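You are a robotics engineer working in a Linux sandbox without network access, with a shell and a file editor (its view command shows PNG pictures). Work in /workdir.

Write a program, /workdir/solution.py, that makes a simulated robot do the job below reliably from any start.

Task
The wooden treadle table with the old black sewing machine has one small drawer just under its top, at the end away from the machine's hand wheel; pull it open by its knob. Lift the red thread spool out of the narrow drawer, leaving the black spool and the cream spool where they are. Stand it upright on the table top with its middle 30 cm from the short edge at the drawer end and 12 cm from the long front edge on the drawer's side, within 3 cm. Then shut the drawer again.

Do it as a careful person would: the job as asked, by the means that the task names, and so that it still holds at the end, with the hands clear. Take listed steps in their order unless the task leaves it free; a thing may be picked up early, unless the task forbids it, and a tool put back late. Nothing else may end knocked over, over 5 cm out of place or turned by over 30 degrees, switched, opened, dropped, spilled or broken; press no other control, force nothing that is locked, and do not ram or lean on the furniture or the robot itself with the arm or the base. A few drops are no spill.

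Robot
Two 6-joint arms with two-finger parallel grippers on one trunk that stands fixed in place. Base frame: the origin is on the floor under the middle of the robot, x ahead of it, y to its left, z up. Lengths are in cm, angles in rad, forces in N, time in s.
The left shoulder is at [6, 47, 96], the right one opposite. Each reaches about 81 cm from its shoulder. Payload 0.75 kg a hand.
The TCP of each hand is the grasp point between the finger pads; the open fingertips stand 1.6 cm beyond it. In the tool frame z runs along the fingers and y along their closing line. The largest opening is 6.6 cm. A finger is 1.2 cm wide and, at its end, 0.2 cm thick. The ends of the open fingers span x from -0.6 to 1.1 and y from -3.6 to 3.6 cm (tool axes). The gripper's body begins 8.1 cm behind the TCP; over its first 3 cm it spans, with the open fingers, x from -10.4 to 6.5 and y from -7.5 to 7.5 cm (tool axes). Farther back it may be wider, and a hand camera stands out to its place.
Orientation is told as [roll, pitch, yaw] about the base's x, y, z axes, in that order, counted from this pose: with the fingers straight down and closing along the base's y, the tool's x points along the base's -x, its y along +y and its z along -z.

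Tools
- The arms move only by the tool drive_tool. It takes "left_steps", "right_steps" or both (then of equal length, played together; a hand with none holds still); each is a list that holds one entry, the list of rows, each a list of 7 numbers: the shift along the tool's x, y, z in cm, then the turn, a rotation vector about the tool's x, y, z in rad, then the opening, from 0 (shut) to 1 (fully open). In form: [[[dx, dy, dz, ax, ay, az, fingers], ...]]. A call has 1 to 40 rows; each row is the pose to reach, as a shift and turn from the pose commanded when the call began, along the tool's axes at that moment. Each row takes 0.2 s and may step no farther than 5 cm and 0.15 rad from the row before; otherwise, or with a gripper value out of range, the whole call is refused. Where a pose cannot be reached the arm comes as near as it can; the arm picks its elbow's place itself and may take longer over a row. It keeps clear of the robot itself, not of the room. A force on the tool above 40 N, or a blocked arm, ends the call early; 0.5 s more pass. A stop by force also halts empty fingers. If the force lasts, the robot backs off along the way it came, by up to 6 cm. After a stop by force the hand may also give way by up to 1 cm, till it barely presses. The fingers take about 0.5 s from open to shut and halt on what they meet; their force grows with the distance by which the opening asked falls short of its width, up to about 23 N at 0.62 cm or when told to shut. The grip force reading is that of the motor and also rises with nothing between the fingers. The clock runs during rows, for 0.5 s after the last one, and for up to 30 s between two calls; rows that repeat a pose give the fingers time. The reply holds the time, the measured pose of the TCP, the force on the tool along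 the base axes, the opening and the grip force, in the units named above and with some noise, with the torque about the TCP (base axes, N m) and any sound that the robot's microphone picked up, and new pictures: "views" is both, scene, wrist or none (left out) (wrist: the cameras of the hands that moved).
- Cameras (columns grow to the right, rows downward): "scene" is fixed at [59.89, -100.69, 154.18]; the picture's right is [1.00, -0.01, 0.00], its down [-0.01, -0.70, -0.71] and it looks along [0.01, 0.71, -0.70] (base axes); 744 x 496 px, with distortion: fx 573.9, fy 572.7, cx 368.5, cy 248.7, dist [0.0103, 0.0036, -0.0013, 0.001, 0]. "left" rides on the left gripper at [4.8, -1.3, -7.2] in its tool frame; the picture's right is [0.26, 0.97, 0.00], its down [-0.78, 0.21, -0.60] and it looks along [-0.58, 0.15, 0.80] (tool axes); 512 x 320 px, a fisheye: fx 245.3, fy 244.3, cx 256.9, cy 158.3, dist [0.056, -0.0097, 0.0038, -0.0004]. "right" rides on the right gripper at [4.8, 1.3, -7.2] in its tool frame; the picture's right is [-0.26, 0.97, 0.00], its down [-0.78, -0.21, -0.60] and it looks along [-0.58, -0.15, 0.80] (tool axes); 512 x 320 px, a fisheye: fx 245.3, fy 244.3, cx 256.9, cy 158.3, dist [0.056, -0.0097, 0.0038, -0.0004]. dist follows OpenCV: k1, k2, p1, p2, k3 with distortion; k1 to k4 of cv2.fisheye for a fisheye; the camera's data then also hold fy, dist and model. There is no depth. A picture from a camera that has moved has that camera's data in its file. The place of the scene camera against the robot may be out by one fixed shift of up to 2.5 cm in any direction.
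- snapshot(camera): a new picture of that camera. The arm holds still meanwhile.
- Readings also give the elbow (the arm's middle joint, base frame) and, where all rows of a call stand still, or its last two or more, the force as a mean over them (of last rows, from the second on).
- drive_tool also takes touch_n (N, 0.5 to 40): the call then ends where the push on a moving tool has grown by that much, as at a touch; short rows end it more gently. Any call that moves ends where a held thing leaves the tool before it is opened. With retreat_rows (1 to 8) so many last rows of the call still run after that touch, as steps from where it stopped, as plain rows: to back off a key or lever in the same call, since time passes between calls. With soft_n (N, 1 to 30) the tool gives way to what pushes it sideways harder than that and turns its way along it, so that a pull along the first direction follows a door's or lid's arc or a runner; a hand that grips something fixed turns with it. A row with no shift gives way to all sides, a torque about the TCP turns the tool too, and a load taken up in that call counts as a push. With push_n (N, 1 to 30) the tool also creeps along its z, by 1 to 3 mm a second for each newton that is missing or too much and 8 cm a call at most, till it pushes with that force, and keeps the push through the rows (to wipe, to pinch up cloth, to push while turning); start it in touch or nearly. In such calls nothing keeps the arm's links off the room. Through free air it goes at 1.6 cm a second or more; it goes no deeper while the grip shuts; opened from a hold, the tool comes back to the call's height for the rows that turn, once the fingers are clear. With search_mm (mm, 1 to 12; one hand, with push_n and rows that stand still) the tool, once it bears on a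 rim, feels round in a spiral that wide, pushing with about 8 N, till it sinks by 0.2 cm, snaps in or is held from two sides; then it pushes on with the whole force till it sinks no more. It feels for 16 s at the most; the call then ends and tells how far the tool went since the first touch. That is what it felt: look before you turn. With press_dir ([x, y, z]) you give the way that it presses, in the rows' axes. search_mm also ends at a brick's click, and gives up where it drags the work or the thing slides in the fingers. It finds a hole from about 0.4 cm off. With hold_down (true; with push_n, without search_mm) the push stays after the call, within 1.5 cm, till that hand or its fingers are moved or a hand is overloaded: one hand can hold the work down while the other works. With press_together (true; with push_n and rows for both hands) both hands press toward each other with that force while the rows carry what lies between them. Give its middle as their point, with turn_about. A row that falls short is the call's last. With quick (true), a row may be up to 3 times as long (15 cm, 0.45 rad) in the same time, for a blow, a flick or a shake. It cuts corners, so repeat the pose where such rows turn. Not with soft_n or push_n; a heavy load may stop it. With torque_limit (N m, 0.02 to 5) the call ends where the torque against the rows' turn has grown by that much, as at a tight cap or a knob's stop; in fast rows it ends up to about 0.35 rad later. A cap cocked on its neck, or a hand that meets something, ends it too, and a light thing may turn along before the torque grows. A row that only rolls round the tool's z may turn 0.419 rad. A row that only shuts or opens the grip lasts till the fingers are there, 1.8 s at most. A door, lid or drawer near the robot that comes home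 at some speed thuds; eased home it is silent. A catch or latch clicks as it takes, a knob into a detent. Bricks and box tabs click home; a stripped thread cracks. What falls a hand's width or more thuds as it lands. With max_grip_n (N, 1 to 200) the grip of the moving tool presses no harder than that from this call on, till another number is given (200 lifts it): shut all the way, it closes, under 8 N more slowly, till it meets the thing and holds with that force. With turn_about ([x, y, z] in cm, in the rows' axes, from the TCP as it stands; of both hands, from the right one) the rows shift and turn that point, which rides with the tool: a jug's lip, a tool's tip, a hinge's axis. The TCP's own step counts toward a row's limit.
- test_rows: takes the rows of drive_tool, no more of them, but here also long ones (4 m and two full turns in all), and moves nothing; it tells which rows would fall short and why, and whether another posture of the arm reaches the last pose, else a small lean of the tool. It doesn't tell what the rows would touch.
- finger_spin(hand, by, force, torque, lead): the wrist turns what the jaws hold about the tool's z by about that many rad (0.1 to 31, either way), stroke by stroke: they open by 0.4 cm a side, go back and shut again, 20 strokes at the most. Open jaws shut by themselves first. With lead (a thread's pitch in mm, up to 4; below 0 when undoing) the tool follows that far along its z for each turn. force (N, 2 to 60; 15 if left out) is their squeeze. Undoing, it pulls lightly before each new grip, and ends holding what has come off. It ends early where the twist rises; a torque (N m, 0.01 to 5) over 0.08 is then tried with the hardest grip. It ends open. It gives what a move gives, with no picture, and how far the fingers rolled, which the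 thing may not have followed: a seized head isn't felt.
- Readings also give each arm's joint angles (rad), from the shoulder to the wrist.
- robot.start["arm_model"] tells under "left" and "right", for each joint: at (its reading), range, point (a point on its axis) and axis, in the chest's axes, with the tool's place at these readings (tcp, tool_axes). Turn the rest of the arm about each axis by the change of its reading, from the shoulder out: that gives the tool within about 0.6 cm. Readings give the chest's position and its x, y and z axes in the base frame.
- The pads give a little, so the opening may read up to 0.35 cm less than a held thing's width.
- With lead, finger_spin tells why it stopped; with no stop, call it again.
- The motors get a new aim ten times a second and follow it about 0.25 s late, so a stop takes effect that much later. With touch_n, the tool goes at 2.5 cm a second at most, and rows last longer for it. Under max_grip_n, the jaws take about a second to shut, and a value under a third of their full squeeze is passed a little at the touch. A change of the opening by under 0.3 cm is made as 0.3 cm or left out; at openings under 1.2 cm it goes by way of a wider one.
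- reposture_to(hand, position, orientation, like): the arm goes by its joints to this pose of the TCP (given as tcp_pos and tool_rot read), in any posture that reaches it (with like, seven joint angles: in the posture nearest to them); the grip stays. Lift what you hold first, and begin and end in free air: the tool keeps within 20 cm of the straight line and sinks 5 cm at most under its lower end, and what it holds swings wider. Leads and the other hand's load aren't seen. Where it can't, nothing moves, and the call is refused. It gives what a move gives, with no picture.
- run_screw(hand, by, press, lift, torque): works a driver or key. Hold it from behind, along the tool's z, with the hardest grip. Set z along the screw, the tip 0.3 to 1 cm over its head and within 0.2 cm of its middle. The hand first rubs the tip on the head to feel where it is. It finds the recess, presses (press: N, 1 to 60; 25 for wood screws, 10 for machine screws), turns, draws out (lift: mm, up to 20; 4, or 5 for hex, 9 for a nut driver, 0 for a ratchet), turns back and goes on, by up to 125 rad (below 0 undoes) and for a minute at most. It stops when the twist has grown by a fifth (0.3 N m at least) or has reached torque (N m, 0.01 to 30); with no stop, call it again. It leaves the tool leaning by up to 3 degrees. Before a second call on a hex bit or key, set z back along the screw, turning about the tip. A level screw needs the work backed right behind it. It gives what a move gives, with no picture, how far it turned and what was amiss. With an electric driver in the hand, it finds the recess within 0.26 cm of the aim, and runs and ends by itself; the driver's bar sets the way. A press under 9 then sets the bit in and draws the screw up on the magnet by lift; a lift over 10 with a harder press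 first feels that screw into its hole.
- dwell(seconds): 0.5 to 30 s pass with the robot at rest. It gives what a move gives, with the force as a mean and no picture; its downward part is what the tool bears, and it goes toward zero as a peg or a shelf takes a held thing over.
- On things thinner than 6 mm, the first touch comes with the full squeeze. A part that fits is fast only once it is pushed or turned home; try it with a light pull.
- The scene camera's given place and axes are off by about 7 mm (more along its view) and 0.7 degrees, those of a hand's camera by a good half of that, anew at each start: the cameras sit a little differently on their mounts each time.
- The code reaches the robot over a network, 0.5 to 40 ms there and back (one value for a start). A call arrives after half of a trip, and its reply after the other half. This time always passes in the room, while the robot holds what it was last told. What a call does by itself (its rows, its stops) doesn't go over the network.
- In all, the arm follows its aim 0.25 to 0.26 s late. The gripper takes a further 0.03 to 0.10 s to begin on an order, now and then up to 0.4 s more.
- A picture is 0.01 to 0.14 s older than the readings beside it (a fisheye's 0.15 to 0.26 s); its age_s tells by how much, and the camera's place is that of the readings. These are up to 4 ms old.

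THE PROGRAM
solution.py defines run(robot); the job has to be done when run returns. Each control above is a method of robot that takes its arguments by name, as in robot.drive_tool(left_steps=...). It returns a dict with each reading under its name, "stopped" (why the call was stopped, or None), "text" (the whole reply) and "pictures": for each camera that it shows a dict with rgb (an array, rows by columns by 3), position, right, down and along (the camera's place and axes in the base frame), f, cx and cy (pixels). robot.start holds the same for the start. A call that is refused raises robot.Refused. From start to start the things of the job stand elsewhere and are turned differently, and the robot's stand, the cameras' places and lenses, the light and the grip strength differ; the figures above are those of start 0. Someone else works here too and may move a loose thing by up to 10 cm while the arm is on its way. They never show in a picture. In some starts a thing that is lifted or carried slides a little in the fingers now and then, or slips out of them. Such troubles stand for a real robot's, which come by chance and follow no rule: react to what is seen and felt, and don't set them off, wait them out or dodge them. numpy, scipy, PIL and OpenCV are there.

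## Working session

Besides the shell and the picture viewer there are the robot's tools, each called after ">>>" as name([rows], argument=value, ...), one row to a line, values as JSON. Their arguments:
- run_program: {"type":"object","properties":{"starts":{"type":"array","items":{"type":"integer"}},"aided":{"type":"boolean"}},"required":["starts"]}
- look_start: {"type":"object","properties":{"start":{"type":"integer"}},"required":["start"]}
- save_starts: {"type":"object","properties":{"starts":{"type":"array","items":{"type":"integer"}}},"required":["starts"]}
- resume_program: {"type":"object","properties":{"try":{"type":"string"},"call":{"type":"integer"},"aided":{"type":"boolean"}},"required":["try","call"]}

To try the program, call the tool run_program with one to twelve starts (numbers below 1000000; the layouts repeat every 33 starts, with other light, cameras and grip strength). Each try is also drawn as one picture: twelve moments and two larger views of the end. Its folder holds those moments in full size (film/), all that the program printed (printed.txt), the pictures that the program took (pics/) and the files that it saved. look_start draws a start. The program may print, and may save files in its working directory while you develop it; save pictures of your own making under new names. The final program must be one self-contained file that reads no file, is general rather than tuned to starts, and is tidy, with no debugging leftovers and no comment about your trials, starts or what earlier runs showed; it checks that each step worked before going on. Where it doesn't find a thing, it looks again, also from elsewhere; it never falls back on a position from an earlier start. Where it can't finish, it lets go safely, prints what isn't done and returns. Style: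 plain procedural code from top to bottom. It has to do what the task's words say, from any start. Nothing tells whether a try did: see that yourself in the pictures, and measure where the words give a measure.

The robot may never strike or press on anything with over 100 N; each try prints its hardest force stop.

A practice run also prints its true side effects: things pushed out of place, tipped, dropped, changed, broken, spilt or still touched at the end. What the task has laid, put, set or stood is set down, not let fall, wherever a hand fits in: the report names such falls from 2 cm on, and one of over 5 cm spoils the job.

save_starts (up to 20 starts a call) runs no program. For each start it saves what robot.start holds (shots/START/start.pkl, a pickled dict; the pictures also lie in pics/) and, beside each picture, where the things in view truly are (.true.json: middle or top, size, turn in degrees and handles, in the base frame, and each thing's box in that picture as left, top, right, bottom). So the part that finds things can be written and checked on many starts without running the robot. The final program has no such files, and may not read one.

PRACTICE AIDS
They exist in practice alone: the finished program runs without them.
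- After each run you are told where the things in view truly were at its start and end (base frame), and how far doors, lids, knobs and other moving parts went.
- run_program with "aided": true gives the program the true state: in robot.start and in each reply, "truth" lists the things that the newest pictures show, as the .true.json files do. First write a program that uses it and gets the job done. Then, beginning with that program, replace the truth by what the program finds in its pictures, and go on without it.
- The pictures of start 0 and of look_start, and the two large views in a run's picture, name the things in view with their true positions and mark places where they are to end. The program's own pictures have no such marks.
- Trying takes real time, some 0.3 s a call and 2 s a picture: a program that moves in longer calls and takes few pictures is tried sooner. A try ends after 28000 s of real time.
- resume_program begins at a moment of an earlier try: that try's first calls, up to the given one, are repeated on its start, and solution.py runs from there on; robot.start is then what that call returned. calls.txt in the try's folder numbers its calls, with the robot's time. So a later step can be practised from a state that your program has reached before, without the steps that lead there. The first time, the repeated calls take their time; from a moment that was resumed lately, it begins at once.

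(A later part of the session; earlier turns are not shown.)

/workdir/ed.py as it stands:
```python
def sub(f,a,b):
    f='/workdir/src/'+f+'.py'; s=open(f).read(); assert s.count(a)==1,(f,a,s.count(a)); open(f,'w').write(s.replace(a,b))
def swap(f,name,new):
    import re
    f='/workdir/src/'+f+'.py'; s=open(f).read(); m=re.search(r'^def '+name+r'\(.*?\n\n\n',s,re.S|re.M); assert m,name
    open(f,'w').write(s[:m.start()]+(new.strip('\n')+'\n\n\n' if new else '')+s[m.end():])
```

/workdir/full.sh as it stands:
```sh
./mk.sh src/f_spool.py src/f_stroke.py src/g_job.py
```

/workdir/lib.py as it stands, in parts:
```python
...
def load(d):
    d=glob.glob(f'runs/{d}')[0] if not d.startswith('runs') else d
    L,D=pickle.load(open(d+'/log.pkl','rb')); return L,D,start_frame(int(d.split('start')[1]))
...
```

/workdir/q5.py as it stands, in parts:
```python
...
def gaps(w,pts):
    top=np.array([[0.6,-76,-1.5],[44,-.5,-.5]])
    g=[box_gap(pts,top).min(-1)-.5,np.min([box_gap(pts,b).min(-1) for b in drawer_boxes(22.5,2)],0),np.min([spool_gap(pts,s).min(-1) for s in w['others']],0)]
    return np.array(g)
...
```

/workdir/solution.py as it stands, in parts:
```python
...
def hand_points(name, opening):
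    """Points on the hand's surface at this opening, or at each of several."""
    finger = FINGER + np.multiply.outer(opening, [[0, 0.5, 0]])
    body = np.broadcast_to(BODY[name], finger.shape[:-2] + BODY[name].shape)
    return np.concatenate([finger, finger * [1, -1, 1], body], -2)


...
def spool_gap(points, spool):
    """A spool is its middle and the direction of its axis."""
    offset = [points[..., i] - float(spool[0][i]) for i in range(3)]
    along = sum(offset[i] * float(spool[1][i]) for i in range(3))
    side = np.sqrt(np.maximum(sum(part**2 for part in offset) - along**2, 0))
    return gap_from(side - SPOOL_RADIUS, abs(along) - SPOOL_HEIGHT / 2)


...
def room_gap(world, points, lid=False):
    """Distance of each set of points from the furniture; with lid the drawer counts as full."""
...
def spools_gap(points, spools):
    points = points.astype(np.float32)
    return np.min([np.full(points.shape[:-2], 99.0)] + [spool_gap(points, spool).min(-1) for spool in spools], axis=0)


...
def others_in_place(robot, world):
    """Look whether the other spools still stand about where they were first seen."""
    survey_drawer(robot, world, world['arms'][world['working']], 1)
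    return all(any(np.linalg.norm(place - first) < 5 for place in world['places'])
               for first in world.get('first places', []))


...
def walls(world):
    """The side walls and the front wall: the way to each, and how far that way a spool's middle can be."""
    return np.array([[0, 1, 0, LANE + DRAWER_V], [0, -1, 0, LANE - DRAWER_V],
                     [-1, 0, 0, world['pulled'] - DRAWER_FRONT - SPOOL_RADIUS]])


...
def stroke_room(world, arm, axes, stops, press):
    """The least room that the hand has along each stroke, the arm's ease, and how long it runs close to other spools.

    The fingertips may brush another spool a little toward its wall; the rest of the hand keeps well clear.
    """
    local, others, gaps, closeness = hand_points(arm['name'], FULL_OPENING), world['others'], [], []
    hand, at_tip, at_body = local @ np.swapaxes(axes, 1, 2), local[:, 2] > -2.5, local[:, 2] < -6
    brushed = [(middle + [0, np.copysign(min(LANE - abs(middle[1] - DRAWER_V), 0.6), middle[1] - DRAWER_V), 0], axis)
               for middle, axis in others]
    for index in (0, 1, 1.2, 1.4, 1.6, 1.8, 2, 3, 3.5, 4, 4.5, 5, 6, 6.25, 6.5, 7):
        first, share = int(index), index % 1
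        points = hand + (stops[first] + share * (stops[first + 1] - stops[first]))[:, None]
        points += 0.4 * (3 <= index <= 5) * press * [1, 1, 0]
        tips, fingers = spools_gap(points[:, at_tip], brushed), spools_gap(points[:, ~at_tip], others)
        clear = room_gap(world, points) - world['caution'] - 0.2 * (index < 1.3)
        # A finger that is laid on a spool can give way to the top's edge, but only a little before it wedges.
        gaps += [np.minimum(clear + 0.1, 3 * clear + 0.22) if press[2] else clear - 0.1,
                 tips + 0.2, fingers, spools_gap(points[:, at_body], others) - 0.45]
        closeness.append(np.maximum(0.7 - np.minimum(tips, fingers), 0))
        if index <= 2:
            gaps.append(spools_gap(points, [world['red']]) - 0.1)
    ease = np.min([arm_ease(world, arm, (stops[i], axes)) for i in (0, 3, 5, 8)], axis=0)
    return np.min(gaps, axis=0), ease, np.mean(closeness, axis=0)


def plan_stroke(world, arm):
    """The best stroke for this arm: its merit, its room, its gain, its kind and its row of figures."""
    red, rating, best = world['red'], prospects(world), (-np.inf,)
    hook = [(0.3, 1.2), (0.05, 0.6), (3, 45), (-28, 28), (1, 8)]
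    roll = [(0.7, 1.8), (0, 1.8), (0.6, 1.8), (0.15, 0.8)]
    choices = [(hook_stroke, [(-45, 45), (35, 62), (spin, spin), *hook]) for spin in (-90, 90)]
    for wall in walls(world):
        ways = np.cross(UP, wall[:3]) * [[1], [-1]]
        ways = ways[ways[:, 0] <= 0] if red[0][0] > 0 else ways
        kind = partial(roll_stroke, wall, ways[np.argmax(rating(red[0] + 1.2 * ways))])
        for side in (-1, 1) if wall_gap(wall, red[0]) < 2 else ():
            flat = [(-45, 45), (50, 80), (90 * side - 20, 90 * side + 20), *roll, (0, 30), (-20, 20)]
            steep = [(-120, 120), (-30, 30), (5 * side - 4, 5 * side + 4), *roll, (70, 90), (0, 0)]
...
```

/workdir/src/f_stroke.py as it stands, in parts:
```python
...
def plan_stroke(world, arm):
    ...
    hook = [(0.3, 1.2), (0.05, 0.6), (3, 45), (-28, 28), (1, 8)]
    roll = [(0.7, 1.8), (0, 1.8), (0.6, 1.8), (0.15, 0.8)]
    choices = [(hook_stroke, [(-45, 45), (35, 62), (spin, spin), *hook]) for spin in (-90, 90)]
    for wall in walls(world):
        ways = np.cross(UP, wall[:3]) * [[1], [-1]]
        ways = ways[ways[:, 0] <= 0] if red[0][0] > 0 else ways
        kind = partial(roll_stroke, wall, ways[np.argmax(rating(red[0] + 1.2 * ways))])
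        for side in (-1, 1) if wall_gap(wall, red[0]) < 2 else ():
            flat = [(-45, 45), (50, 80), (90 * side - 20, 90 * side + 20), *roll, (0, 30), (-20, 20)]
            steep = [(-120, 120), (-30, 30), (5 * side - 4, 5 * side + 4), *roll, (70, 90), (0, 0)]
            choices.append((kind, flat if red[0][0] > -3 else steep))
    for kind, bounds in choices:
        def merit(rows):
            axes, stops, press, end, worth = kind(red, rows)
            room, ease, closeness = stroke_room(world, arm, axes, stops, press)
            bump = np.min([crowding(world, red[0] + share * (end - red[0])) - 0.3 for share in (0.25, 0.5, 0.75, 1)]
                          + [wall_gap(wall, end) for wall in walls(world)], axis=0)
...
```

```bash
cd /workdir && cat > tr4.py <<'E'
# model gaps to the neighbour for executed rolls, with full press
import sys,re,glob,pickle,numpy as np
from functools import partial
import solution as S
np.set_printoptions(precision=2,suppress=True,linewidth=220)
out=[]
for d in sorted(glob.glob('runs/0*')):
    r=d[5:]
    if int(r[:3])<69 or int(r.split('start')[1])%33 not in (16,23): continue
    try: L=open(d+'/notes.txt').read().split('\n'); marks=pickle.load(open(d+'/marks.pkl','rb'))
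    except: continue
    ks=sorted(marks)
    for l in L:
        if 'coax choice' not in l: continue
        n=int(l.split(']')[0][1:]); p=l.split(None,6); row=np.array(eval(p[6]))
        if n not in marks: continue
        nx=[k for k in ks if k>n]
        if not nx: continue
        w=pickle.loads(marks[n]); w2=pickle.loads(marks[nx[0]]); red=w['red']
        if red[0][0]<0: continue
        if len(row)==9:
            wall=S.walls(w)[0 if red[0][1]>S.DRAWER_V else 1]; kind=partial(S.roll_stroke,wall,np.array([-1.,0,0]))
        else: kind=S.hook_stroke
        axes,stops,press,end,_=kind(red,row[None])
        nb=min(w['others'],key=lambda o:np.linalg.norm(o[0]-red[0])); nb2=min(w2['others'],key=lambda o:np.linalg.norm(o[0]-nb[0]))
        local=S.hand_points(p[3],S.FULL_OPENING); hand=local@axes[0].T
        g=[]
        for i,k in ((1,0),(1.5,0),(2,0),(3,.4),(3,1),(5,.4),(5,1),(6,0),(6.3,0),(6.6,0),(7,0)):
            f,s=int(i),i%1; pts=hand+stops[f,0]+s*(stops[f+1,0]-stops[f,0])+k*press*[1,1,0]
            gg=S.spool_gap(pts,nb); g.append(gg.min())
            if (i,k)==(5,.4): c=pts[gg.argmin()]-nb[0]; lz=local[gg.argmin()]
        dn=nb2[0]-nb[0]
        out.append((len(row),int(r.split('start')[1])%33,row[1],f"{'H' if len(row)==8 else 'R'} u{red[0][0]:.1f} nb{nb[0][0]:.1f} p{row[1]:.0f} s{row[2]:.0f} red{w2['red'][0][0]-red[0][0]:+.1f} nb{dn[0]:+.2f},{dn[1]:+.2f} g {np.array(g)} at {c} z{lz[2]:.1f}"))
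for o in sorted(out): print(o[1],o[3])
E
./full.sh >/dev/null; python3 tr4.py
```

```text
16 H u1.1 nb-2.5 p61 s-90 red-3.0 nb+0.00,-0.03 g [2.1  1.32 0.57 0.22 0.22 1.83 1.83 2.02 2.27 2.53 2.87] at [-0.11 -3.43  2.58] z-0.2
16 H u2.2 nb-2.9 p62 s-90 red-5.2 nb+0.01,+0.00 g [2.18 1.32 0.46 0.32 0.32 2.69 2.69 2.82 3.06 3.31 3.65] at [-0.03 -4.19  3.24] z0.3
16 H u2.4 nb-3.0 p62 s-90 red-4.8 nb-0.02,+0.00 g [2.2  1.34 0.5  0.34 0.34 2.12 2.12 2.26 2.51 2.77 3.12] at [-0.08 -3.72  2.57] z0.3
16 H u1.6 nb-1.8 p62 s-90 red-2.8 nb-0.44,+0.05 g [2.01 1.21 0.46 0.2  0.2  1.66 1.66 1.84 2.1  2.36 2.72] at [ 0.05 -3.26  2.55] z0.3
16 H u2.0 nb-1.7 p62 s-90 red-3.4 nb-0.16,+0.03 g [2.14 1.24 0.4  0.23 0.23 1.91 1.91 2.08 2.33 2.59 2.94] at [-0.19 -3.51  2.58] z-0.2
16 H u2.1 nb-3.2 p62 s-90 red-4.6 nb+0.01,+0.00 g [2.17 1.32 0.55 0.39 0.39 2.09 2.09 2.25 2.5  2.75 3.09] at [-0.2  -3.68  2.58] z-0.2
16 H u2.5 nb-3.8 p62 s-90 red-5.5 nb+0.00,+0.03 g [2.31 1.41 0.81 0.7  0.7  1.49 1.49 1.71 1.97 2.24 2.6 ] at [-0.56 -3.03  2.62] z-0.6
16 H u2.8 nb-2.4 p62 s90 red-4.5 nb+0.02,+0.00 g [2.3  1.33 0.41 0.35 0.35 1.64 1.64 1.83 2.02 2.21 2.48] at [-0.21 -3.23  2.6 ] z-0.2
16 H u2.8 nb-2.5 p62 s-90 red-1.8 nb+0.00,+0.06 g [2.35 1.43 0.56 0.42 0.42 0.2  0.2  0.91 1.33 1.75 2.31] at [1.48 0.12 2.7 ] z-1.5
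16 H u3.1 nb-1.8 p62 s90 red-1.5 nb+0.06,-0.03 g [2.39 1.4  0.47 0.32 0.32 0.23 0.23 0.94 1.45 1.95 2.69] at [ 1.46 -0.63  2.73] z-2.0
16 H u3.2 nb-1.8 p62 s-90 red-1.2 nb+0.03,+0.00 g [2.34 1.33 0.39 0.32 0.32 2.31 2.31 2.44 2.68 2.93 3.32] at [-0.34 -3.82  3.08] z0.7
23 H u2.8 nb-1.5 p62 s-90 red-7.0 nb-0.02,-0.03 g [3.95 2.56 1.39 1.31 1.31 3.02 3.02 3.14 3.39 3.7  4.19] at [-1.75 -4.25  2.89] z1.2
23 H u2.6 nb-1.4 p62 s-90 red-7.3 nb+0.06,+0.00 g [4.17 2.78 1.59 1.5  1.5  3.07 3.07 3.19 3.45 3.77 4.26] at [-1.83 -4.28  2.87] z1.2
23 H u3.3 nb-0.9 p62 s-90 red-6.4 nb-0.04,+0.03 g [3.76 2.32 1.   0.94 0.94 2.83 2.83 2.96 3.27 3.64 4.18] at [-1.76 -4.06  2.73] z1.6
23 H u3.4 nb-1.3 p62 s90 red-0.8 nb-0.01,+0.00 g [4.35 3.33 2.07 2.05 2.05 3.49 3.49 3.58 3.78 4.04 4.47] at [-1.05 -4.97  2.73] z1.6
23 H u3.4 nb-1.5 p62 s90 red-6.4 nb+0.00,+0.00 g [4.33 3.32 2.1  2.08 2.08 3.53 3.53 3.62 3.82 4.08 4.5 ] at [-1.01 -5.02  2.73] z1.6
23 H u3.4 nb0.0 p62 s-90 red-5.9 nb-0.01,+0.00 g [3.83 2.37 0.93 0.9  0.9  3.13 3.13 3.26 3.6  3.99 4.56] at [-2.22 -4.16  2.73] z1.6
23 H u3.5 nb-1.3 p62 s90 red+0.0 nb-0.04,+0.04 g [4.35 3.3  2.07 2.05 2.05 2.97 2.97 3.07 3.27 3.54 3.98] at [-0.91 -4.47  2.73] z1.6
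23 H u3.5 nb-1.4 p62 s-90 red-0.0 nb-0.01,-0.04 g [4.25 2.76 1.57 1.53 1.53 3.18 3.18 3.31 3.54 3.8  4.23] at [-1.77 -4.39  3.08] z0.7
23 H u3.5 nb-1.5 p62 s90 red-0.1 nb+0.01,+0.00 g [4.38 3.34 2.15 2.12 2.12 2.7  2.7  2.81 3.01 3.28 3.73] at [-0.75 -4.23  2.72] z1.6
23 H u3.6 nb-1.1 p62 s-90 red-6.3 nb-0.00,+0.00 g [4.27 2.78 1.54 1.51 1.51 3.61 3.61 3.73 3.95 4.22 4.65] at [-1.64 -4.92  2.9 ] z1.2
16 R u3.1 nb-3.2 p54 s95 red+0.4 nb-0.04,+0.12 g [3.29 1.96 0.7  0.42 0.36 0.21 0.1  1.15 1.79 2.46 3.36] at [ 1.03 -0.94  2.71] z-2.4
16 R u4.5 nb-1.3 p54 s96 red-0.6 nb-0.54,+0.23 g [ 0.66  0.44  0.39  0.1   0.1  -0.11 -0.11  0.74  1.24  1.74  2.48] at [ 1.01 -0.84  2.39] z-2.0
16 R u5.0 nb-1.1 p54 s97 red-0.4 nb-0.31,+0.03 g [ 4.09  2.41  0.57  0.06 -0.01 -0.15 -0.24  0.77  1.62  2.49  3.65] at [ 0.8  -0.89  2.35] z-2.4
16 R u5.0 nb-1.1 p54 s97 red-0.5 nb-0.01,+0.03 g [ 3.    1.82  0.52  0.05  0.05 -0.16 -0.27  0.78  1.5   2.23  3.2 ] at [ 0.74 -0.89  2.34] z-2.4
16 R u5.0 nb-1.0 p55 s97 red-0.3 nb-0.21,+0.00 g [ 1.59  1.18  0.66  0.05 -0.01 -0.16 -0.26  0.74  1.24  1.77  2.58] at [ 0.71 -0.98  2.34] z-2.4
16 R u4.5 nb-1.7 p55 s97 red-0.8 nb-0.65,+0.14 g [ 3.07  1.59  0.35  0.15  0.15 -0.11 -0.17  0.86  1.58  2.34  3.37] at [ 1.35 -0.63  2.33] z-2.0
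16 R u4.0 nb-2.7 p55 s97 red-0.9 nb-0.47,+0.00 g [2.04 1.21 0.5  0.41 0.39 0.02 0.   0.92 1.41 1.92 2.62] at [ 1.48 -0.34  2.52] z-2.4
16 R u4.9 nb-1.1 p55 s97 red-0.4 nb-0.43,-0.06 g [ 4.07  2.49  0.7   0.08 -0.03 -0.13 -0.24  0.82  1.69  2.57  3.75] at [ 0.72 -0.95  2.37] z-2.4
16 R u3.5 nb-3.2 p55 s96 red-1.0 nb-0.56,+0.01 g [2.52 1.39 0.54 0.39 0.39 0.01 0.01 1.1  1.61 2.12 2.84] at [ 1.18 -0.65  2.51] z-2.4
16 R u5.1 nb-1.0 p55 s97 red-0.4 nb+0.01,+0.03 g [ 2.21  1.37  0.57  0.05  0.05 -0.16 -0.16  0.71  1.22  1.75  2.56] at [ 0.92 -0.86  2.34] z-2.4
16 R u4.2 nb-3.1 p55 s96 red-1.0 nb+0.00,-0.03 g [2.04 1.23 0.66 0.56 0.52 0.18 0.09 0.98 1.55 2.12 2.9 ] at [ 1.15 -0.65  2.68] z-3.3
16 R u4.5 nb-1.8 p55 s98 red-0.8 nb-0.74,+0.07 g [ 2.58  1.18  0.34  0.16  0.16 -0.08 -0.15  0.79  1.43  2.15  3.14] at [ 1.43 -0.51  2.35] z-2.0
16 R u5.1 nb-1.5 p55 s97 red-0.5 nb-0.15,+0.03 g [ 1.01  0.63  0.41  0.15  0.02 -0.09 -0.19  0.64  1.23  1.81  2.6 ] at [ 0.86 -0.7   2.41] z-2.9
16 R u4.7 nb-2.5 p55 s96 red-0.7 nb+0.03,-0.06 g [ 2.8   1.56  0.58  0.42  0.38  0.03 -0.07  0.9   1.6   2.31  3.28] at [ 0.97 -0.73  2.53] z-3.3
16 R u5.0 nb-1.1 p55 s97 red-0.5 nb-0.39,+0.01 g [ 1.72  1.34  0.79  0.04  0.04 -0.16 -0.26  0.91  1.39  1.9   2.66] at [ 0.69 -0.97  2.34] z-2.4
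16 R u5.5 nb-1.5 p55 s96 red-0.4 nb-0.02,+0.00 g [ 1.87  1.18  0.51  0.08  0.06 -0.11 -0.21  0.63  1.31  1.98  2.89] at [ 0.78 -0.75  2.39] z-3.3
16 R u4.7 nb-2.5 p56 s97 red-0.7 nb-0.08,-0.04 g [ 2.25  1.41  0.73  0.43  0.38  0.01 -0.16  1.    1.65  2.29  3.15] at [ 0.67 -0.99  2.51] z-3.8
16 R u4.7 nb-1.6 p56 s97 red-1.0 nb-0.00,-0.06 g [ 2.27  1.54  0.73  0.21  0.02  0.01 -0.35  1.33  1.71  2.13  2.73] at [-0.06 -1.61  2.24] z-2.9
16 R u4.8 nb-1.2 p57 s103 red-0.4 nb-0.09,-0.20 g [ 4.06  2.23  0.4   0.05 -0.01 -0.19 -0.21  0.6   1.44  2.35  3.58] at [ 1.19 -0.77  2.29] z-2.0
16 R u4.6 nb-1.5 p57 s103 red-0.7 nb-0.63,+0.05 g [ 2.95  1.57  0.29  0.1   0.01 -0.11 -0.18  0.7   1.34  2.01  2.92] at [ 1.28 -0.77  2.32] z-2.0
16 R u3.5 nb-2.9 p59 s77 red-1.1 nb-0.01,+0.00 g [ 2.05  1.85  1.2   0.27 -0.23  0.54  0.04  1.51  1.62  1.82  2.21] at [ 0.42 -2.1   1.53] z-2.9
16 R u3.2 nb-3.1 p60 s76 red-1.1 nb-0.07,+0.10 g [ 3.84  2.62  0.99  0.07 -0.43  0.31 -0.2   1.23  1.68  2.19  2.9 ] at [ 0.11 -1.91  1.53] z-2.9
16 R u3.8 nb-1.6 p60 s76 red-0.6 nb-0.15,+0.03 g [ 0.72  0.96  1.02  0.14 -0.31  0.21 -0.3   1.14  1.02  1.08  1.46] at [ 0.18 -1.8   1.54] z-2.4
16 R u3.8 nb-1.8 p60 s76 red-0.7 nb-0.03,+0.00 g [ 1.43  1.39  1.17  0.26 -0.23  0.38 -0.12  1.32  1.27  1.35  1.7 ] at [ 0.36 -1.95  1.49] z-2.4
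16 R u3.6 nb-1.6 p60 s76 red+0.2 nb+0.00,+0.00 g [ 3.05  1.96  1.04  0.17 -0.31  0.17 -0.34  1.11  1.45  1.92  2.68] at [ 0.03 -1.77  1.56] z-2.4
16 R u4.7 nb-2.0 p60 s82 red-0.4 nb-0.87,-0.27 g [ 1.36  1.37  0.86  0.11 -0.36  0.26 -0.25  1.14  1.33  1.65  2.19] at [ 0.05 -1.86  1.41] z-2.9
16 R u3.1 nb-2.8 p61 s75 red-0.9 nb-0.03,+0.03 g [ 1.31  1.37  1.12  0.22 -0.28  0.46 -0.03  1.39  1.33  1.39  1.64] at [ 0.47 -2.01  1.58] z-2.4
16 R u3.7 nb-2.5 p61 s74 red-0.8 nb+0.00,+0.15 g [ 2.71  1.94  0.98  0.08 -0.43  0.34 -0.16  1.3   1.56  1.89  2.46] at [ 0.34 -1.91  1.4 ] z-2.9
16 R u4.2 nb-2.9 p61 s-108 red-0.7 nb-0.09,+0.21 g [ 2.15  1.46  0.92  0.16 -0.33  0.08 -0.42  1.03  1.26  1.49  2.08] at [ 0.09 -1.68  1.18] z-3.8
16 R u3.5 nb-3.2 p61 s73 red+0.0 nb+0.00,-0.01 g [ 3.61  2.46  1.06  0.18 -0.32  0.37 -0.12  1.28  1.7   2.15  2.83] at [-0.4  -1.93  1.39] z-3.8
16 R u3.7 nb-2.4 p61 s73 red-0.9 nb+0.00,+0.14 g [ 3.21  2.2   1.04  0.14 -0.37  0.36 -0.12  1.35  1.67  2.07  2.71] at [ 1.3  -1.23  2.81] z-2.4
16 R u4.6 nb-1.7 p62 s-107 red+0.1 nb-0.30,+0.22 g [ 1.61  1.02  0.55 -0.   -0.51 -0.03 -0.53  0.75  1.04  1.23  1.85] at [ 0.33 -1.53  1.01] z-2.9
16 R u5.0 nb-1.1 p62 s-108 red+0.5 nb-0.43,-0.20 g [ 1.38  0.84  0.66 -0.06 -0.56 -0.15 -0.65  0.7   0.74  0.97  1.68] at [ 0.19 -1.44  0.92] z-2.4
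16 R u4.4 nb-1.2 p63 s73 red+0.1 nb-0.11,-0.10 g [ 2.55  1.69  0.72  0.06 -0.42  0.19 -0.27  1.    1.31  1.59  2.27] at [ 1.03 -1.15  2.69] z-2.4
16 R u4.6 nb-1.5 p63 s-109 red+0.0 nb+0.01,+0.03 g [ 4.28  2.29  0.54  0.1  -0.4  -0.06 -0.51  0.81  1.52  2.33  3.46] at [ 0.81 -0.85  2.44] z-2.4
16 R u4.6 nb-1.4 p63 s-109 red-0.1 nb-0.37,-0.28 g [ 2.22  1.3   0.5   0.07 -0.44 -0.16 -0.54  0.79  1.05  1.29  2.  ] at [ 1.15 -0.88  2.3 ] z-2.0
16 R u4.6 nb-1.2 p63 s-109 red+0.1 nb-0.61,-0.14 g [ 1.41  0.88  0.53  0.04 -0.47 -0.19 -0.56  0.79  0.91  0.9   1.43] at [ 1.13 -0.85  2.29] z-2.0
16 R u4.5 nb-1.5 p63 s72 red+0.0 nb-0.32,-0.38 g [ 1.56  1.28  0.74  0.06 -0.43  0.17 -0.2   1.11  1.27  1.32  1.71] at [ 1.18 -1.2   2.65] z-2.4
16 R u3.9 nb-2.1 p63 s72 red+0.1 nb-0.61,-0.52 g [ 1.78  1.13  0.81  0.02 -0.49  0.14 -0.19  1.24  1.09  1.15  1.63] at [ 1.01 -1.22  2.64] z-2.4
16 R u4.0 nb-2.5 p63 s72 red-0.8 nb-0.38,+0.31 g [ 2.44  1.73  0.76  0.08 -0.42  0.25 -0.18  1.26  1.45  1.69  2.18] at [ 1.41 -1.13  2.64] z-2.4
16 R u4.6 nb-1.1 p63 s70 red+0.0 nb-0.05,-0.01 g [ 1.5   1.19  0.72 -0.03 -0.52  0.09 -0.33  0.76  0.85  0.88  1.38] at [ 1.13 -1.03  2.59] z-2.4
16 R u4.7 nb-1.0 p63 s72 red-0.1 nb-0.19,+0.03 g [ 4.04  2.43  0.63  0.06 -0.43  0.13 -0.25  0.99  1.71  2.48  3.52] at [ 1.08 -1.14  2.63] z-2.4
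16 R u4.7 nb-1.2 p63 s73 red+0.1 nb-0.21,-0.22 g [ 1.44  1.14  0.71  0.02 -0.49  0.16 -0.25  1.08  1.25  1.32  1.76] at [ 1.15 -1.17  2.65] z-2.4
16 R u4.9 nb-1.8 p63 s-110 red-0.1 nb-0.66,-0.07 g [ 3.12  1.73  0.61  0.04 -0.46 -0.03 -0.53  0.79  1.33  1.93  2.77] at [-0.07 -1.57  0.83] z-3.3
16 R u4.5 nb-1.3 p63 s71 red+0.1 nb-0.35,+0.13 g [ 2.41  1.58  0.59  0.02 -0.48  0.12 -0.27  0.94  1.33  1.69  2.28] at [ 1.26 -1.09  2.6 ] z-2.4
16 R u4.8 nb-1.4 p63 s72 red+0.0 nb-0.45,+0.19 g [ 2.37  1.57  0.6  -0.05 -0.56  0.15 -0.27  1.01  1.36  1.64  2.22] at [ 1.39 -1.06  2.51] z-2.4
16 R u4.8 nb-1.8 p64 s72 red-0.1 nb-0.66,-0.03 g [ 1.45  1.19  0.69  0.04 -0.45  0.19 -0.18  1.13  1.27  1.33  1.73] at [ 1.27 -1.13  2.67] z-2.9
16 R u4.0 nb-2.6 p64 s71 red+0.2 nb-0.52,-0.06 g [ 0.44  0.67  0.83  0.09 -0.41  0.22 -0.17  1.2   1.05  0.96  1.24] at [ 1.03 -1.12  2.72] z-2.9
23 R u4.2 nb-1.1 p53 s-89 red-0.6 nb-0.04,+0.03 g [1.85 0.79 0.   0.22 0.39 0.11 0.45 0.49 0.99 1.52 2.33] at [-0.18 -1.57  2.61] z-2.9
23 R u4.2 nb-1.0 p54 s-86 red-0.7 nb-0.48,+0.03 g [1.69 0.71 0.01 0.12 0.33 0.25 0.74 0.76 1.26 1.79 2.54] at [-0.66 -1.73  2.51] z-2.9
23 R u4.2 nb-1.0 p55 s-85 red-0.9 nb-0.33,+0.00 g [ 2.1   0.93 -0.    0.11  0.33  0.25  0.73  0.75  1.28  1.84  2.64] at [-0.68 -1.72  2.5 ] z-2.9
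23 R u4.2 nb-1.0 p55 s-84 red-0.8 nb+1.06,-0.41 g [2.06 0.18 0.03 0.22 0.5  0.45 0.94 0.74 1.41 2.19 3.34] at [-0.66 -1.94  2.56] z-2.9
23 R u4.2 nb-1.0 p55 s-84 red-0.9 nb+0.12,-0.07 g [1.4  0.56 0.   0.11 0.31 0.21 0.69 0.74 1.19 1.66 2.34] at [-0.67 -1.68  2.51] z-2.9
23 R u4.2 nb-1.1 p55 s-83 red-0.7 nb-0.24,+0.02 g [1.31 0.5  0.01 0.15 0.37 0.29 0.77 0.75 1.26 1.83 2.66] at [-0.67 -1.76  2.53] z-2.9
23 R u3.5 nb-1.4 p57 s-80 red-0.7 nb-0.12,+0.01 g [2.27 1.1  0.18 0.31 0.53 0.33 0.75 0.59 1.03 1.55 2.31] at [-0.18 -1.87  2.68] z-2.4
```

```bash
cd /workdir && cp -r src src_bak11 && cat > /tmp/e.py <<'E'
from ed import *
sub('f_stroke','''        points += 0.4 * (3 <= index <= 5) * press * [1, 1, 0]
        tips, fingers = spools_gap(points[:, at_tip], brushed), spools_gap(points[:, ~at_tip], others)
        clear = room_gap(world, points) - world['caution'] - 0.2 * (index < 1.3)
''','''        yielding = (3 <= index <= 5) * press * [1, 1, 0]
        clear = room_gap(world, points + 0.4 * yielding) - world['caution'] - 0.2 * (index < 1.3)
        points += 0.65 * yielding
        tips, fingers = spools_gap(points[:, at_tip], brushed), spools_gap(points[:, ~at_tip], others)
''')
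sub('f_stroke','roll = [(0.7, 1.8),','roll = [(0.9, 1.8),')
sub('f_spool','np.linalg.norm(place - first) < 5 for','np.linalg.norm(place - first) < 2.5 for')
E
PYTHONPATH=. python3 /tmp/e.py && ./full.sh && cat > s38.py <<'E'
import pickle,numpy as np,sys,re
import solution as S
from multiprocessing import Pool
np.set_printoptions(precision=2,suppress=True,linewidth=190)
def job(a):
    run,m=a; marks=pickle.load(open(f'runs/{run}/marks.pkl','rb')); w=pickle.loads(marks[m])
    if w['red'][0][0]<2.2 or w['red'][0][2]>0: return None
    v,lee,gain,kind,row=S.plan_stroke(w,w['arms'][w['working']]); end=kind(w['red'],row[None])[3][0]
    nb=min(w['others'],key=lambda o:np.linalg.norm(o[0]-w['red'][0]))
    return f"{run} {m} red {w['red'][0][:2]} nb {nb[0][:2]} {'hook' if len(row)==8 else 'roll'} v {v:.2f} lee {lee:.2f} gain {gain:.2f} {row}"
if __name__=='__main__':
  J=[(r,m) for r in sys.argv[1:] for m in sorted(pickle.load(open(f'runs/{r}/marks.pkl','rb')))]
  for l in Pool(2).imap(job,J):
    if l: print(l,flush=True)
E
time python3 s38.py 073_start742 073_start709 073_start676
```

```text
073_start742 66 red [ 4.93 -8.89] nb [-1.06 -8.42] roll v -0.36 lee -0.03 gain 0.60 [10.43 54.86 98.23  1.14  0.44  0.6   0.6  24.9  15.31]
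073_start742 97 red [ 4.57 -8.36] nb [-1.5  -8.48] roll v -0.07 lee 0.00 gain 0.78 [11.05 64.27 70.19  1.27  0.76  0.75  0.6  15.77  5.41]
073_start742 121 red [ 4.6  -8.35] nb [-1.49 -8.45] roll v -0.44 lee -0.11 gain 0.95 [11.27 63.44 72.56  1.3   0.95  0.95  0.63 15.85  0.97]
073_start742 151 red [ 3.92 -8.43] nb [-2.12 -8.4 ] roll v -0.04 lee 0.02 gain 0.77 [11.33 62.33 71.65  1.19  0.79  0.77  0.64 20.83 -7.86]
073_start742 181 red [ 4.01 -8.45] nb [-2.73 -8.92] roll v -0.06 lee 0.14 gain 0.86 [ 10.51  54.1   95.18   0.95   0.71   0.86   0.75  24.44 -11.05]
073_start742 211 red [ 3.08 -8.32] nb [-3.2  -8.92] roll v -0.05 lee 0.02 gain 0.67 [18.4  61.05 71.7   1.14  0.83  0.76  0.63 17.54 -6.9 ]
073_start742 239 red [ 3.49 -8.37] nb [-3.23 -8.8 ] roll v 0.03 lee -0.02 gain 1.11 [15.04 61.86 72.49  1.26  1.22  1.09  0.6  21.7  14.51]
073_start742 265 red [ 3.49 -8.47] nb [-3.23 -8.81] roll v -0.13 lee 0.11 gain 0.79 [ 9.56 54.34 94.37  0.95  0.65  0.8   0.7  14.38 19.47]
073_start742 294 red [ 2.48 -8.41] nb [-3.79 -8.8 ] hook v 0.36 lee 0.04 gain 9.14 [ 11.26  62.   -90.     0.61   0.08  20.61  25.6    7.88]
073_start709 51 red [ 5.01 -8.83] nb [-1.09 -8.48] roll v -0.69 lee -0.12 gain 0.69 [ 9.73 64.14 70.    1.26  0.7   0.69  0.57 25.18  4.82]
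073_start709 82 red [ 5.52 -8.78] nb [-1.52 -8.68] roll v -0.68 lee -0.13 gain 0.61 [12.16 56.13 98.63  1.24  0.58  0.61  0.6  18.47  5.24]
073_start709 110 red [ 5.07 -8.55] nb [-1.55 -8.68] roll v -0.59 lee -0.09 gain 0.64 [10.61 55.12 97.46  1.16  0.49  0.64  0.6  21.63 11.68]
073_start709 141 red [ 4.59 -8.28] nb [-1.69 -8.65] roll v -0.22 lee 0.04 gain 0.70 [10.36 55.58 99.64  1.04  0.49  0.66  0.62 23.31 14.67]
073_start709 170 red [ 4.65 -8.33] nb [-2.   -8.43] roll v -0.21 lee -0.04 gain 0.81 [11.48 63.33 72.51  1.31  0.8   0.78  0.6  18.69 10.88]
073_start709 202 red [ 4.21 -8.47] nb [-2.86 -8.7 ] roll v -0.06 lee 0.11 gain 0.80 [ 9.78 55.25 99.3   0.99  0.63  0.8   0.69 17.58  5.25]
073_start709 230 red [ 3.51 -8.37] nb [-2.95 -8.49] roll v 0.05 lee 0.00 gain 1.01 [  18.96   60.88 -107.53    1.19    1.07    0.98    0.73   27.08  -16.57]
073_start709 260 red [ 2.39 -8.43] nb [-2.96 -8.49] hook v 0.35 lee 0.07 gain 8.55 [ 17.29  61.98 -90.     0.38   0.14  20.53  23.96   7.45]
073_start676 50 red [ 5.02 -8.99] nb [-0.98 -8.45] roll v -0.41 lee -0.06 gain 0.69 [11.03 55.03 98.76  1.16  0.54  0.69  0.77 24.56 14.38]
073_start676 81 red [ 4.68 -8.39] nb [-1.19 -8.45] roll v -0.12 lee -0.03 gain 0.94 [11.43 63.23 72.33  1.34  0.95  0.94  0.6  13.79 -2.37]
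073_start676 112 red [ 4.82 -8.4 ] nb [-1.4  -8.67] roll v -0.30 lee 0.00 gain 0.61 [11.03 55.35 99.54  1.1   0.44  0.6   0.6  13.85  4.6 ]
073_start676 144 red [ 4.85 -8.44] nb [-1.85 -8.48] roll v -0.35 lee -0.06 gain 0.88 [12.25 55.03 98.8   1.16  0.73  0.88  0.76 13.1  -9.51]
073_start676 174 red [ 4.72 -8.45] nb [-2.51 -8.55] roll v -0.37 lee -0.11 gain 1.35 [ 11.64  63.56  71.83   1.4    1.44   1.35   0.6    9.75 -12.41]
073_start676 206 red [ 4.   -8.46] nb [-2.59 -8.59] roll v -0.06 lee 0.14 gain 0.77 [ 9.32 54.33 96.56  0.96  0.61  0.77  0.74 13.37  6.76]
073_start676 237 red [ 4.17 -8.41] nb [-3.11 -8.65] roll v -0.02 lee 0.17 gain 0.64 [ 9.97 55.18 97.19  0.98  0.67  0.64  0.76 14.78  3.64]
073_start676 267 red [ 3.18 -8.4 ] nb [-3.1  -8.68] roll v 0.02 lee 0.01 gain 0.85 [16.81 59.75 74.01  1.18  0.94  0.89  0.72 18.1   0.39]
real	1m53.725s
user	3m35.511s
sys	0m1.008s
```

```bash
cd /workdir && cat > tr5.py <<'E'
import sys,re,glob,pickle,numpy as np
out=[]
for d in sorted(glob.glob('runs/0*')):
    r=d[5:]
    if int(r[:3])<55: continue
    try: L=open(d+'/notes.txt').read().split('\n'); marks=pickle.load(open(d+'/marks.pkl','rb'))
    except: continue
    ks=sorted(marks); lay=int(r.split('start')[1])%33
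    for l in L:
        if 'coax choice' not in l: continue
        n=int(l.split(']')[0][1:]); p=l.split(None,6)
        try: row=np.array(eval(p[6]))
        except: continue
        nx=[k for k in ks if k>n]
        if n not in marks or not nx or len(row)!=9: continue
        a=pickle.loads(marks[n])['red'][0]; b=pickle.loads(marks[nx[0]])['red'][0]
        if lay in (4,12,16): continue
        out.append((lay,f"{r[:3]} L{lay} u{a[0]:.1f},{a[1]:.1f} h{row[0]:.0f} p{row[1]:.0f} s{row[2]:.0f} d{row[3]:.2f} L{row[5]:.1f} => {b[0]-a[0]:+.1f},{b[1]-a[1]:+.1f}"))
for o in sorted(out): print(o[1])
E
python3 tr5.py
```

```text
061 L6 u-17.3,-8.5 h-89 p-30 s3 d1.25 L1.0 => -0.1,-0.9
061 L6 u-17.4,-9.4 h97 p27 s7 d1.42 L1.5 => +0.0,-1.3
061 L13 u-7.0,-14.3 h-8 p30 s-9 d1.25 L1.8 => +2.1,-0.1
060 L22 u5.9,-9.0 h10 p55 s-90 d1.24 L0.9 => +0.1,-0.1
060 L22 u5.9,-9.0 h11 p55 s-90 d1.24 L0.9 => +0.1,+0.0
060 L22 u5.9,-9.2 h11 p55 s-90 d1.25 L0.9 => +0.1,+0.0
060 L22 u6.0,-9.2 h10 p55 s-90 d1.23 L0.9 => -0.1,+0.1
060 L22 u6.0,-9.2 h11 p55 s-90 d1.25 L0.9 => -0.0,+0.2
060 L22 u6.0,-9.2 h8 p56 s90 d1.13 L0.9 => -0.1,+0.2
060 L22 u6.1,-9.1 h10 p55 s-90 d1.23 L0.8 => -0.1,-0.0
060 L22 u6.1,-9.2 h9 p56 s-90 d1.17 L0.9 => -0.0,+0.1
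062 L22 u5.9,-9.0 h11 p55 s-90 d1.24 L1.0 => +0.1,-0.0
062 L22 u5.9,-9.1 h11 p55 s-90 d1.25 L0.9 => +0.1,-0.1
062 L22 u6.0,-9.1 h10 p56 s-90 d1.21 L0.9 => -0.1,+0.1
062 L22 u6.0,-9.1 h11 p56 s-90 d1.16 L0.9 => -0.1,-0.0
062 L22 u6.0,-9.2 h11 p55 s-90 d1.25 L0.8 => -0.1,+0.1
062 L23 u3.2,-13.8 h4 p65 s-85 d1.25 L1.7 => -1.6,-0.5
062 L23 u4.1,-13.5 h3 p55 s-84 d1.09 L1.1 => -0.9,-0.3
062 L23 u4.2,-13.5 h1 p54 s-85 d1.12 L1.0 => -0.1,+0.0
067 L23 u3.3,-13.8 h2 p65 s-84 d1.25 L1.8 => -1.7,-0.5
067 L23 u3.6,-13.9 h-3 p54 s-85 d0.90 L0.7 => -0.4,-0.4
067 L23 u4.1,-13.5 h1 p54 s-84 d1.13 L1.1 => -0.8,-0.3
067 L23 u4.2,-13.5 h0 p54 s-86 d1.10 L1.0 => -0.6,-0.4
067 L23 u4.2,-13.5 h1 p54 s-86 d1.11 L1.0 => -0.9,-0.7
069 L23 u3.5,-14.3 h3 p57 s-80 d0.82 L0.6 => -0.7,+0.2
069 L23 u4.2,-13.5 h1 p54 s-86 d1.11 L1.0 => -0.7,-0.8
069 L23 u4.2,-13.5 h1 p55 s-84 d1.12 L1.0 => -0.9,-0.2
069 L23 u4.2,-13.5 h1 p55 s-85 d1.12 L1.0 => -0.9,-0.8
069 L23 u4.2,-13.5 h3 p55 s-83 d1.11 L1.0 => -0.7,-0.9
069 L23 u4.2,-13.5 h4 p55 s-84 d1.08 L0.9 => -0.8,-0.3
073 L23 u4.2,-13.5 h-2 p53 s-89 d1.00 L0.6 => -0.6,-0.8
```

```bash
cd /workdir && cat > /tmp/e.py <<'E'
from ed import *
sub('f_stroke','(90 * side - 20, 90 * side + 20)','(90 * side - 10, 90 * side + 10)')
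E
PYTHONPATH=. python3 /tmp/e.py && ./full.sh && python3 s38.py 073_start742 073_start709 073_start676 073_start617 069_start551 069_start584
```

```text
073_start742 66 red [ 4.93 -8.89] nb [-1.06 -8.42] roll v -0.35 lee -0.02 gain 0.61 [10.57 54.41 96.17  1.11  0.45  0.61  0.6  14.84  9.9 ]
073_start742 97 red [ 4.57 -8.36] nb [-1.5  -8.48] roll v -0.33 lee -0.13 gain 1.59 [ 16.39  60.42  81.35   1.29   1.62   1.59   0.61  14.65 -10.02]
073_start742 121 red [ 4.6  -8.35] nb [-1.49 -8.45] roll v -0.25 lee 0.01 gain 0.73 [ 9.59 54.85 96.42  1.05  0.53  0.69  0.8  23.25 -3.82]
073_start742 151 red [ 3.92 -8.43] nb [-2.12 -8.4 ] roll v -0.11 lee 0.12 gain 0.81 [ 9.66 54.57 96.68  0.96  0.65  0.81  0.79 14.83 10.17]
073_start742 181 red [ 4.01 -8.45] nb [-2.73 -8.92] roll v -0.07 lee 0.14 gain 0.86 [10.71 54.19 95.46  0.95  0.72  0.86  0.62 10.49  9.47]
073_start742 211 red [ 3.08 -8.32] nb [-3.2  -8.92] roll v -0.13 lee 0.15 gain 0.64 [  9.83  53.8   94.11   0.94   0.68   0.65   0.74  27.03 -20.  ]
073_start742 239 red [ 3.49 -8.37] nb [-3.23 -8.8 ] roll v -0.04 lee 0.15 gain 0.84 [ 9.9  54.1  95.5   0.95  0.67  0.81  0.75 13.77 -9.87]
073_start742 265 red [ 3.49 -8.47] nb [-3.23 -8.81] roll v -0.13 lee 0.11 gain 0.79 [ 9.5  54.31 94.29  0.94  0.67  0.8   0.63 24.5  -6.8 ]
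073_start742 294 red [ 2.48 -8.41] nb [-3.79 -8.8 ] hook v 0.36 lee 0.04 gain 9.14 [ 11.26  62.   -90.     0.61   0.08  20.61  25.6    7.88]
073_start709 51 red [ 5.01 -8.83] nb [-1.09 -8.48] roll v -0.41 lee -0.05 gain 0.67 [11.38 54.55 96.91  1.15  0.52  0.67  0.7  10.75 -4.01]
073_start709 82 red [ 5.52 -8.78] nb [-1.52 -8.68] roll v -0.63 lee -0.13 gain 0.63 [ 12.4   55.64  97.61   1.25   0.59   0.63   0.8    8.28 -12.18]
073_start709 110 red [ 5.07 -8.55] nb [-1.55 -8.68] roll v -0.60 lee -0.09 gain 0.66 [ 11.    55.14  97.13   1.14   0.51   0.66   0.62  16.14 -18.82]
073_start709 141 red [ 4.59 -8.28] nb [-1.69 -8.65] roll v -0.56 lee -0.17 gain 1.33 [17.2  60.44 80.94  1.3   1.46  1.33  0.6  13.71 -7.65]
073_start709 170 red [ 4.65 -8.33] nb [-2.   -8.43] roll v -0.19 lee 0.01 gain 0.76 [10.54 54.75 97.46  1.09  0.57  0.73  0.61 26.53 -2.82]
073_start709 202 red [ 4.21 -8.47] nb [-2.86 -8.7 ] roll v -0.06 lee 0.11 gain 0.81 [  9.86  55.28  99.42   1.     0.65   0.81   0.64  17.87 -12.54]
073_start709 230 red [ 3.51 -8.37] nb [-2.95 -8.49] roll v 0.05 lee 0.01 gain 0.96 [16.47 58.15 80.13  1.25  0.94  0.93  0.6  24.72 19.93]
073_start709 260 red [ 2.39 -8.43] nb [-2.96 -8.49] hook v 0.35 lee 0.07 gain 8.55 [ 17.29  61.98 -90.     0.38   0.14  20.53  23.96   7.45]
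073_start676 50 red [ 5.02 -8.99] nb [-0.98 -8.45] roll v -0.40 lee -0.05 gain 0.67 [10.85 54.54 97.24  1.16  0.52  0.67  0.62 21.06 -4.24]
073_start676 81 red [ 4.68 -8.39] nb [-1.19 -8.45] roll v -0.34 lee -0.06 gain 0.70 [14.71 59.77 80.19  1.35  0.7   0.7   0.56 22.03  2.77]
073_start676 112 red [ 4.82 -8.4 ] nb [-1.4  -8.67] roll v -0.29 lee -0.01 gain 0.65 [10.2  54.48 97.04  1.12  0.48  0.64  0.64 26.52  5.97]
073_start676 144 red [ 4.85 -8.44] nb [-1.85 -8.48] roll v -0.43 lee -0.04 gain 0.60 [ 11.27  55.3  -81.24   1.17   0.51   0.6    0.61  23.26  18.51]
073_start676 174 red [ 4.72 -8.45] nb [-2.51 -8.55] roll v -0.24 lee 0.02 gain 0.61 [ 11.28  55.15 -81.85   1.11   0.51   0.61   0.7   23.67  15.61]
073_start676 206 red [ 4.   -8.46] nb [-2.59 -8.59] roll v -0.06 lee 0.13 gain 0.79 [ 9.38 54.49 97.    0.97  0.64  0.79  0.74 18.28 -1.06]
073_start676 237 red [ 4.17 -8.41] nb [-3.11 -8.65] roll v -0.03 lee 0.12 gain 0.81 [ 9.65 55.07 99.02  0.98  0.63  0.81  0.8  12.7  -7.13]
073_start676 267 red [ 3.18 -8.4 ] nb [-3.1  -8.68] roll v -0.06 lee 0.15 gain 0.84 [10.38 53.79 94.46  0.95  0.7   0.84  0.74 19.48  4.8 ]
073_start617 53 red [  4.2  -13.51] nb [-1.07 -8.48] roll v -0.23 lee 0.11 gain 0.60 [ -1.02  52.91 -89.61   0.97   0.42   0.6    0.8   26.9   19.41]
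073_start617 83 red [  3.59 -14.33] nb [-1.11 -8.45] hook v 0.02 lee -0.11 gain 8.13 [ -0.23  62.   -90.     0.31   0.05  20.07  -1.85   7.97]
069_start551 51 red [  4.22 -13.51] nb [-1.02 -8.45] roll v -0.20 lee 0.05 gain 0.90 [  4.5   54.96 -82.56   1.09   0.75   0.9    0.6   20.86  -0.62]
069_start551 81 red [  3.35 -14.28] nb [-1.35 -8.45] hook v 0.36 lee -0.02 gain 8.00 [-0.02 62.   90.    0.3   0.05 20.48 -2.64  7.79]
069_start551 110 red [  2.59 -14.3 ] nb [-1.35 -8.45] hook v 0.85 lee 0.09 gain 8.34 [ -0.05  61.99 -90.     0.85   0.13  19.96  -6.42   7.99]
069_start584 51 red [  4.2  -13.49] nb [-1.07 -8.48] roll v -0.27 lee 0.11 gain 0.61 [ -2.29  52.86 -90.08   0.98   0.46   0.61   0.68  22.93   4.72]
069_start584 81 red [  3.5  -14.35] nb [-1.31 -8.46] hook v 0.04 lee -0.11 gain 8.37 [-0.68 62.   90.    0.36  0.05 19.7  -6.21  7.87]
069_start584 111 red [  3.53 -14.32] nb [-1.35 -8.42] hook v 0.05 lee -0.11 gain 8.32 [ -0.08  62.   -90.     0.37   0.05  20.04  -4.7    7.95]
069_start584 128 red [  3.49 -14.32] nb [-1.36 -8.46] roll v -0.08 lee 0.10 gain 0.87 [  2.76  56.73 -80.     1.01   0.76   0.89   0.61  15.44  16.34]
069_start584 156 red [  2.8  -14.09] nb [-1.48 -8.45] hook v 0.72 lee 0.07 gain 8.39 [ -0.14  61.94 -90.     0.62   0.1   20.    -5.04   8.  ]
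```

```bash
cd /workdir && cp src_bak11/f_stroke.py src/f_stroke.py && cat > /tmp/e.py <<'E'
from ed import *
sub('f_stroke','''        points += 0.4 * (3 <= index <= 5) * press * [1, 1, 0]
''','''        if 3 <= index <= 5:
            # Another spool must not come between the finger and the wall, where it would take the press.
            gaps.append(spools_gap(points + press * [1, 1, 0], others) + 0.25)
            points += 0.4 * press * [1, 1, 0]
''')
sub('f_stroke','roll = [(0.7, 1.8),','roll = [(0.9, 1.8),')
E
PYTHONPATH=. python3 /tmp/e.py && ./full.sh && python3 s38.py 073_start742 073_start709 073_start676 073_start617 069_start551
```

```text
073_start742 66 red [ 4.93 -8.89] nb [-1.06 -8.42] roll v -0.64 lee -0.14 gain 0.96 [15.73 55.24 94.99  1.28  1.    0.96  0.59 16.12  5.44]
073_start742 97 red [ 4.57 -8.36] nb [-1.5  -8.48] roll v -0.35 lee -0.11 gain 1.31 [ 12.2   63.45  72.42   1.39   1.61   1.31   0.67  16.04 -18.68]
073_start742 121 red [ 4.6  -8.35] nb [-1.49 -8.45] roll v -0.25 lee 0.01 gain 0.72 [ 10.05  56.05 100.26   1.05   0.51   0.68   0.8   17.99  14.74]
073_start742 151 red [ 3.92 -8.43] nb [-2.12 -8.4 ] roll v -0.00 lee 0.02 gain 0.68 [12.33 61.4  73.26  1.2   0.71  0.68  0.64 20.84 14.  ]
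073_start742 181 red [ 4.01 -8.45] nb [-2.73 -8.92] roll v -0.06 lee 0.14 gain 0.80 [ 9.75 54.4  96.3   0.96  0.66  0.8   0.71 27.8   1.34]
073_start742 211 red [ 3.08 -8.32] nb [-3.2  -8.92] roll v -0.05 lee 0.00 gain 0.68 [  22.19   60.87 -107.56    1.18    1.23    0.79    0.6    20.17   -9.17]
073_start742 239 red [ 3.49 -8.37] nb [-3.23 -8.8 ] roll v -0.03 lee 0.15 gain 0.83 [ 9.67 54.09 95.52  0.96  0.66  0.81  0.73 16.28 18.7 ]
073_start742 265 red [ 3.49 -8.47] nb [-3.23 -8.81] roll v -0.14 lee 0.10 gain 0.89 [13.63 54.89 96.57  0.96  0.8   0.93  0.77 12.63 -9.74]
073_start742 294 red [ 2.48 -8.41] nb [-3.79 -8.8 ] hook v 0.36 lee 0.04 gain 9.14 [ 11.26  62.   -90.     0.61   0.08  20.61  25.6    7.88]
073_start709 51 red [ 5.01 -8.83] nb [-1.09 -8.48] roll v -0.43 lee -0.05 gain 0.68 [ 9.16 54.45 96.56  1.15  0.51  0.68  0.7   7.44  1.29]
073_start709 82 red [ 5.52 -8.78] nb [-1.52 -8.68] roll v -0.60 lee -0.12 gain 0.60 [12.1  55.06 96.52  1.26  0.46  0.6   0.8  22.67 -6.91]
073_start709 110 red [ 5.07 -8.55] nb [-1.55 -8.68] roll v -0.71 lee -0.13 gain 0.79 [15.47 55.81 99.58  1.19  0.67  0.79  0.61 21.7  10.18]
073_start709 141 red [ 4.59 -8.28] nb [-1.69 -8.65] roll v -0.22 lee 0.04 gain 0.71 [ 10.16  55.46  99.31   1.05   0.51   0.67   0.68  27.15 -16.1 ]
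073_start709 170 red [ 4.65 -8.33] nb [-2.   -8.43] roll v -0.17 lee -0.05 gain 0.93 [11.61 63.38 72.07  1.34  0.92  0.89  0.64 21.16 10.65]
073_start709 202 red [ 4.21 -8.47] nb [-2.86 -8.7 ] roll v -0.05 lee 0.11 gain 0.81 [ 9.48 54.84 98.02  0.99  0.64  0.81  0.67 20.76 12.85]
073_start709 230 red [ 3.51 -8.37] nb [-2.95 -8.49] roll v 0.08 lee 0.09 gain 0.78 [13.15 62.19 71.48  1.14  0.8   0.75  0.6  26.45 13.95]
073_start709 260 red [ 2.39 -8.43] nb [-2.96 -8.49] hook v 0.35 lee 0.07 gain 8.55 [ 17.29  61.98 -90.     0.38   0.14  20.53  23.96   7.45]
073_start676 50 red [ 5.02 -8.99] nb [-0.98 -8.45] roll v -0.44 lee -0.06 gain 0.65 [ 11.06  55.84 101.1    1.16   0.48   0.65   0.64  24.82  16.99]
073_start676 81 red [ 4.68 -8.39] nb [-1.19 -8.45] roll v -0.16 lee -0.04 gain 0.92 [11.14 63.89 70.92  1.33  0.98  0.92  0.6  16.72  4.89]
073_start676 112 red [ 4.82 -8.4 ] nb [-1.4  -8.67] roll v -0.30 lee -0.00 gain 0.62 [ 12.75  56.69 103.29   1.09   0.46   0.62   0.6   16.26  12.29]
073_start676 144 red [ 4.85 -8.44] nb [-1.85 -8.48] roll v -0.23 lee 0.03 gain 0.66 [ 16.32  55.43  98.01   1.12   0.58   0.66   0.75  20.31 -19.15]
073_start676 174 red [ 4.72 -8.45] nb [-2.51 -8.55] roll v -0.11 lee 0.02 gain 0.72 [10.47 55.69 98.89  1.13  0.65  0.72  0.63 23.32 19.14]
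073_start676 206 red [ 4.   -8.46] nb [-2.59 -8.59] roll v -0.11 lee -0.02 gain 0.64 [13.57 61.9  72.57  1.26  0.86  0.64  0.61 24.02 14.27]
073_start676 237 red [ 4.17 -8.41] nb [-3.11 -8.65] roll v -0.00 lee 0.18 gain 0.66 [ 9.54 54.79 95.53  0.97  0.66  0.66  0.67 23.29 -6.42]
073_start676 267 red [ 3.18 -8.4 ] nb [-3.1  -8.68] roll v 0.06 lee 0.02 gain 0.83 [17.19 60.93 71.9   1.16  0.9   0.82  0.63 20.43 -7.18]
073_start617 53 red [  4.2  -13.51] nb [-1.07 -8.48] roll v -0.23 lee 0.13 gain 0.60 [ -0.59  52.85 -90.02   0.96   0.42   0.6    0.71  29.38  -1.68]
073_start617 83 red [  3.59 -14.33] nb [-1.11 -8.45] hook v 0.02 lee -0.11 gain 8.13 [ -0.23  62.   -90.     0.31   0.05  20.07  -1.85   7.97]
069_start551 51 red [  4.22 -13.51] nb [-1.02 -8.45] roll v -0.22 lee 0.05 gain 0.84 [  5.57  54.47 -84.37   1.08   0.65   0.84   0.64  20.71  -2.5 ]
069_start551 81 red [  3.35 -14.28] nb [-1.35 -8.45] hook v 0.36 lee -0.02 gain 8.00 [-0.02 62.   90.    0.3   0.05 20.48 -2.64  7.79]
069_start551 110 red [  2.59 -14.3 ] nb [-1.35 -8.45] hook v 0.85 lee 0.09 gain 8.34 [ -0.05  61.99 -90.     0.85   0.13  19.96  -6.42   7.99]
```

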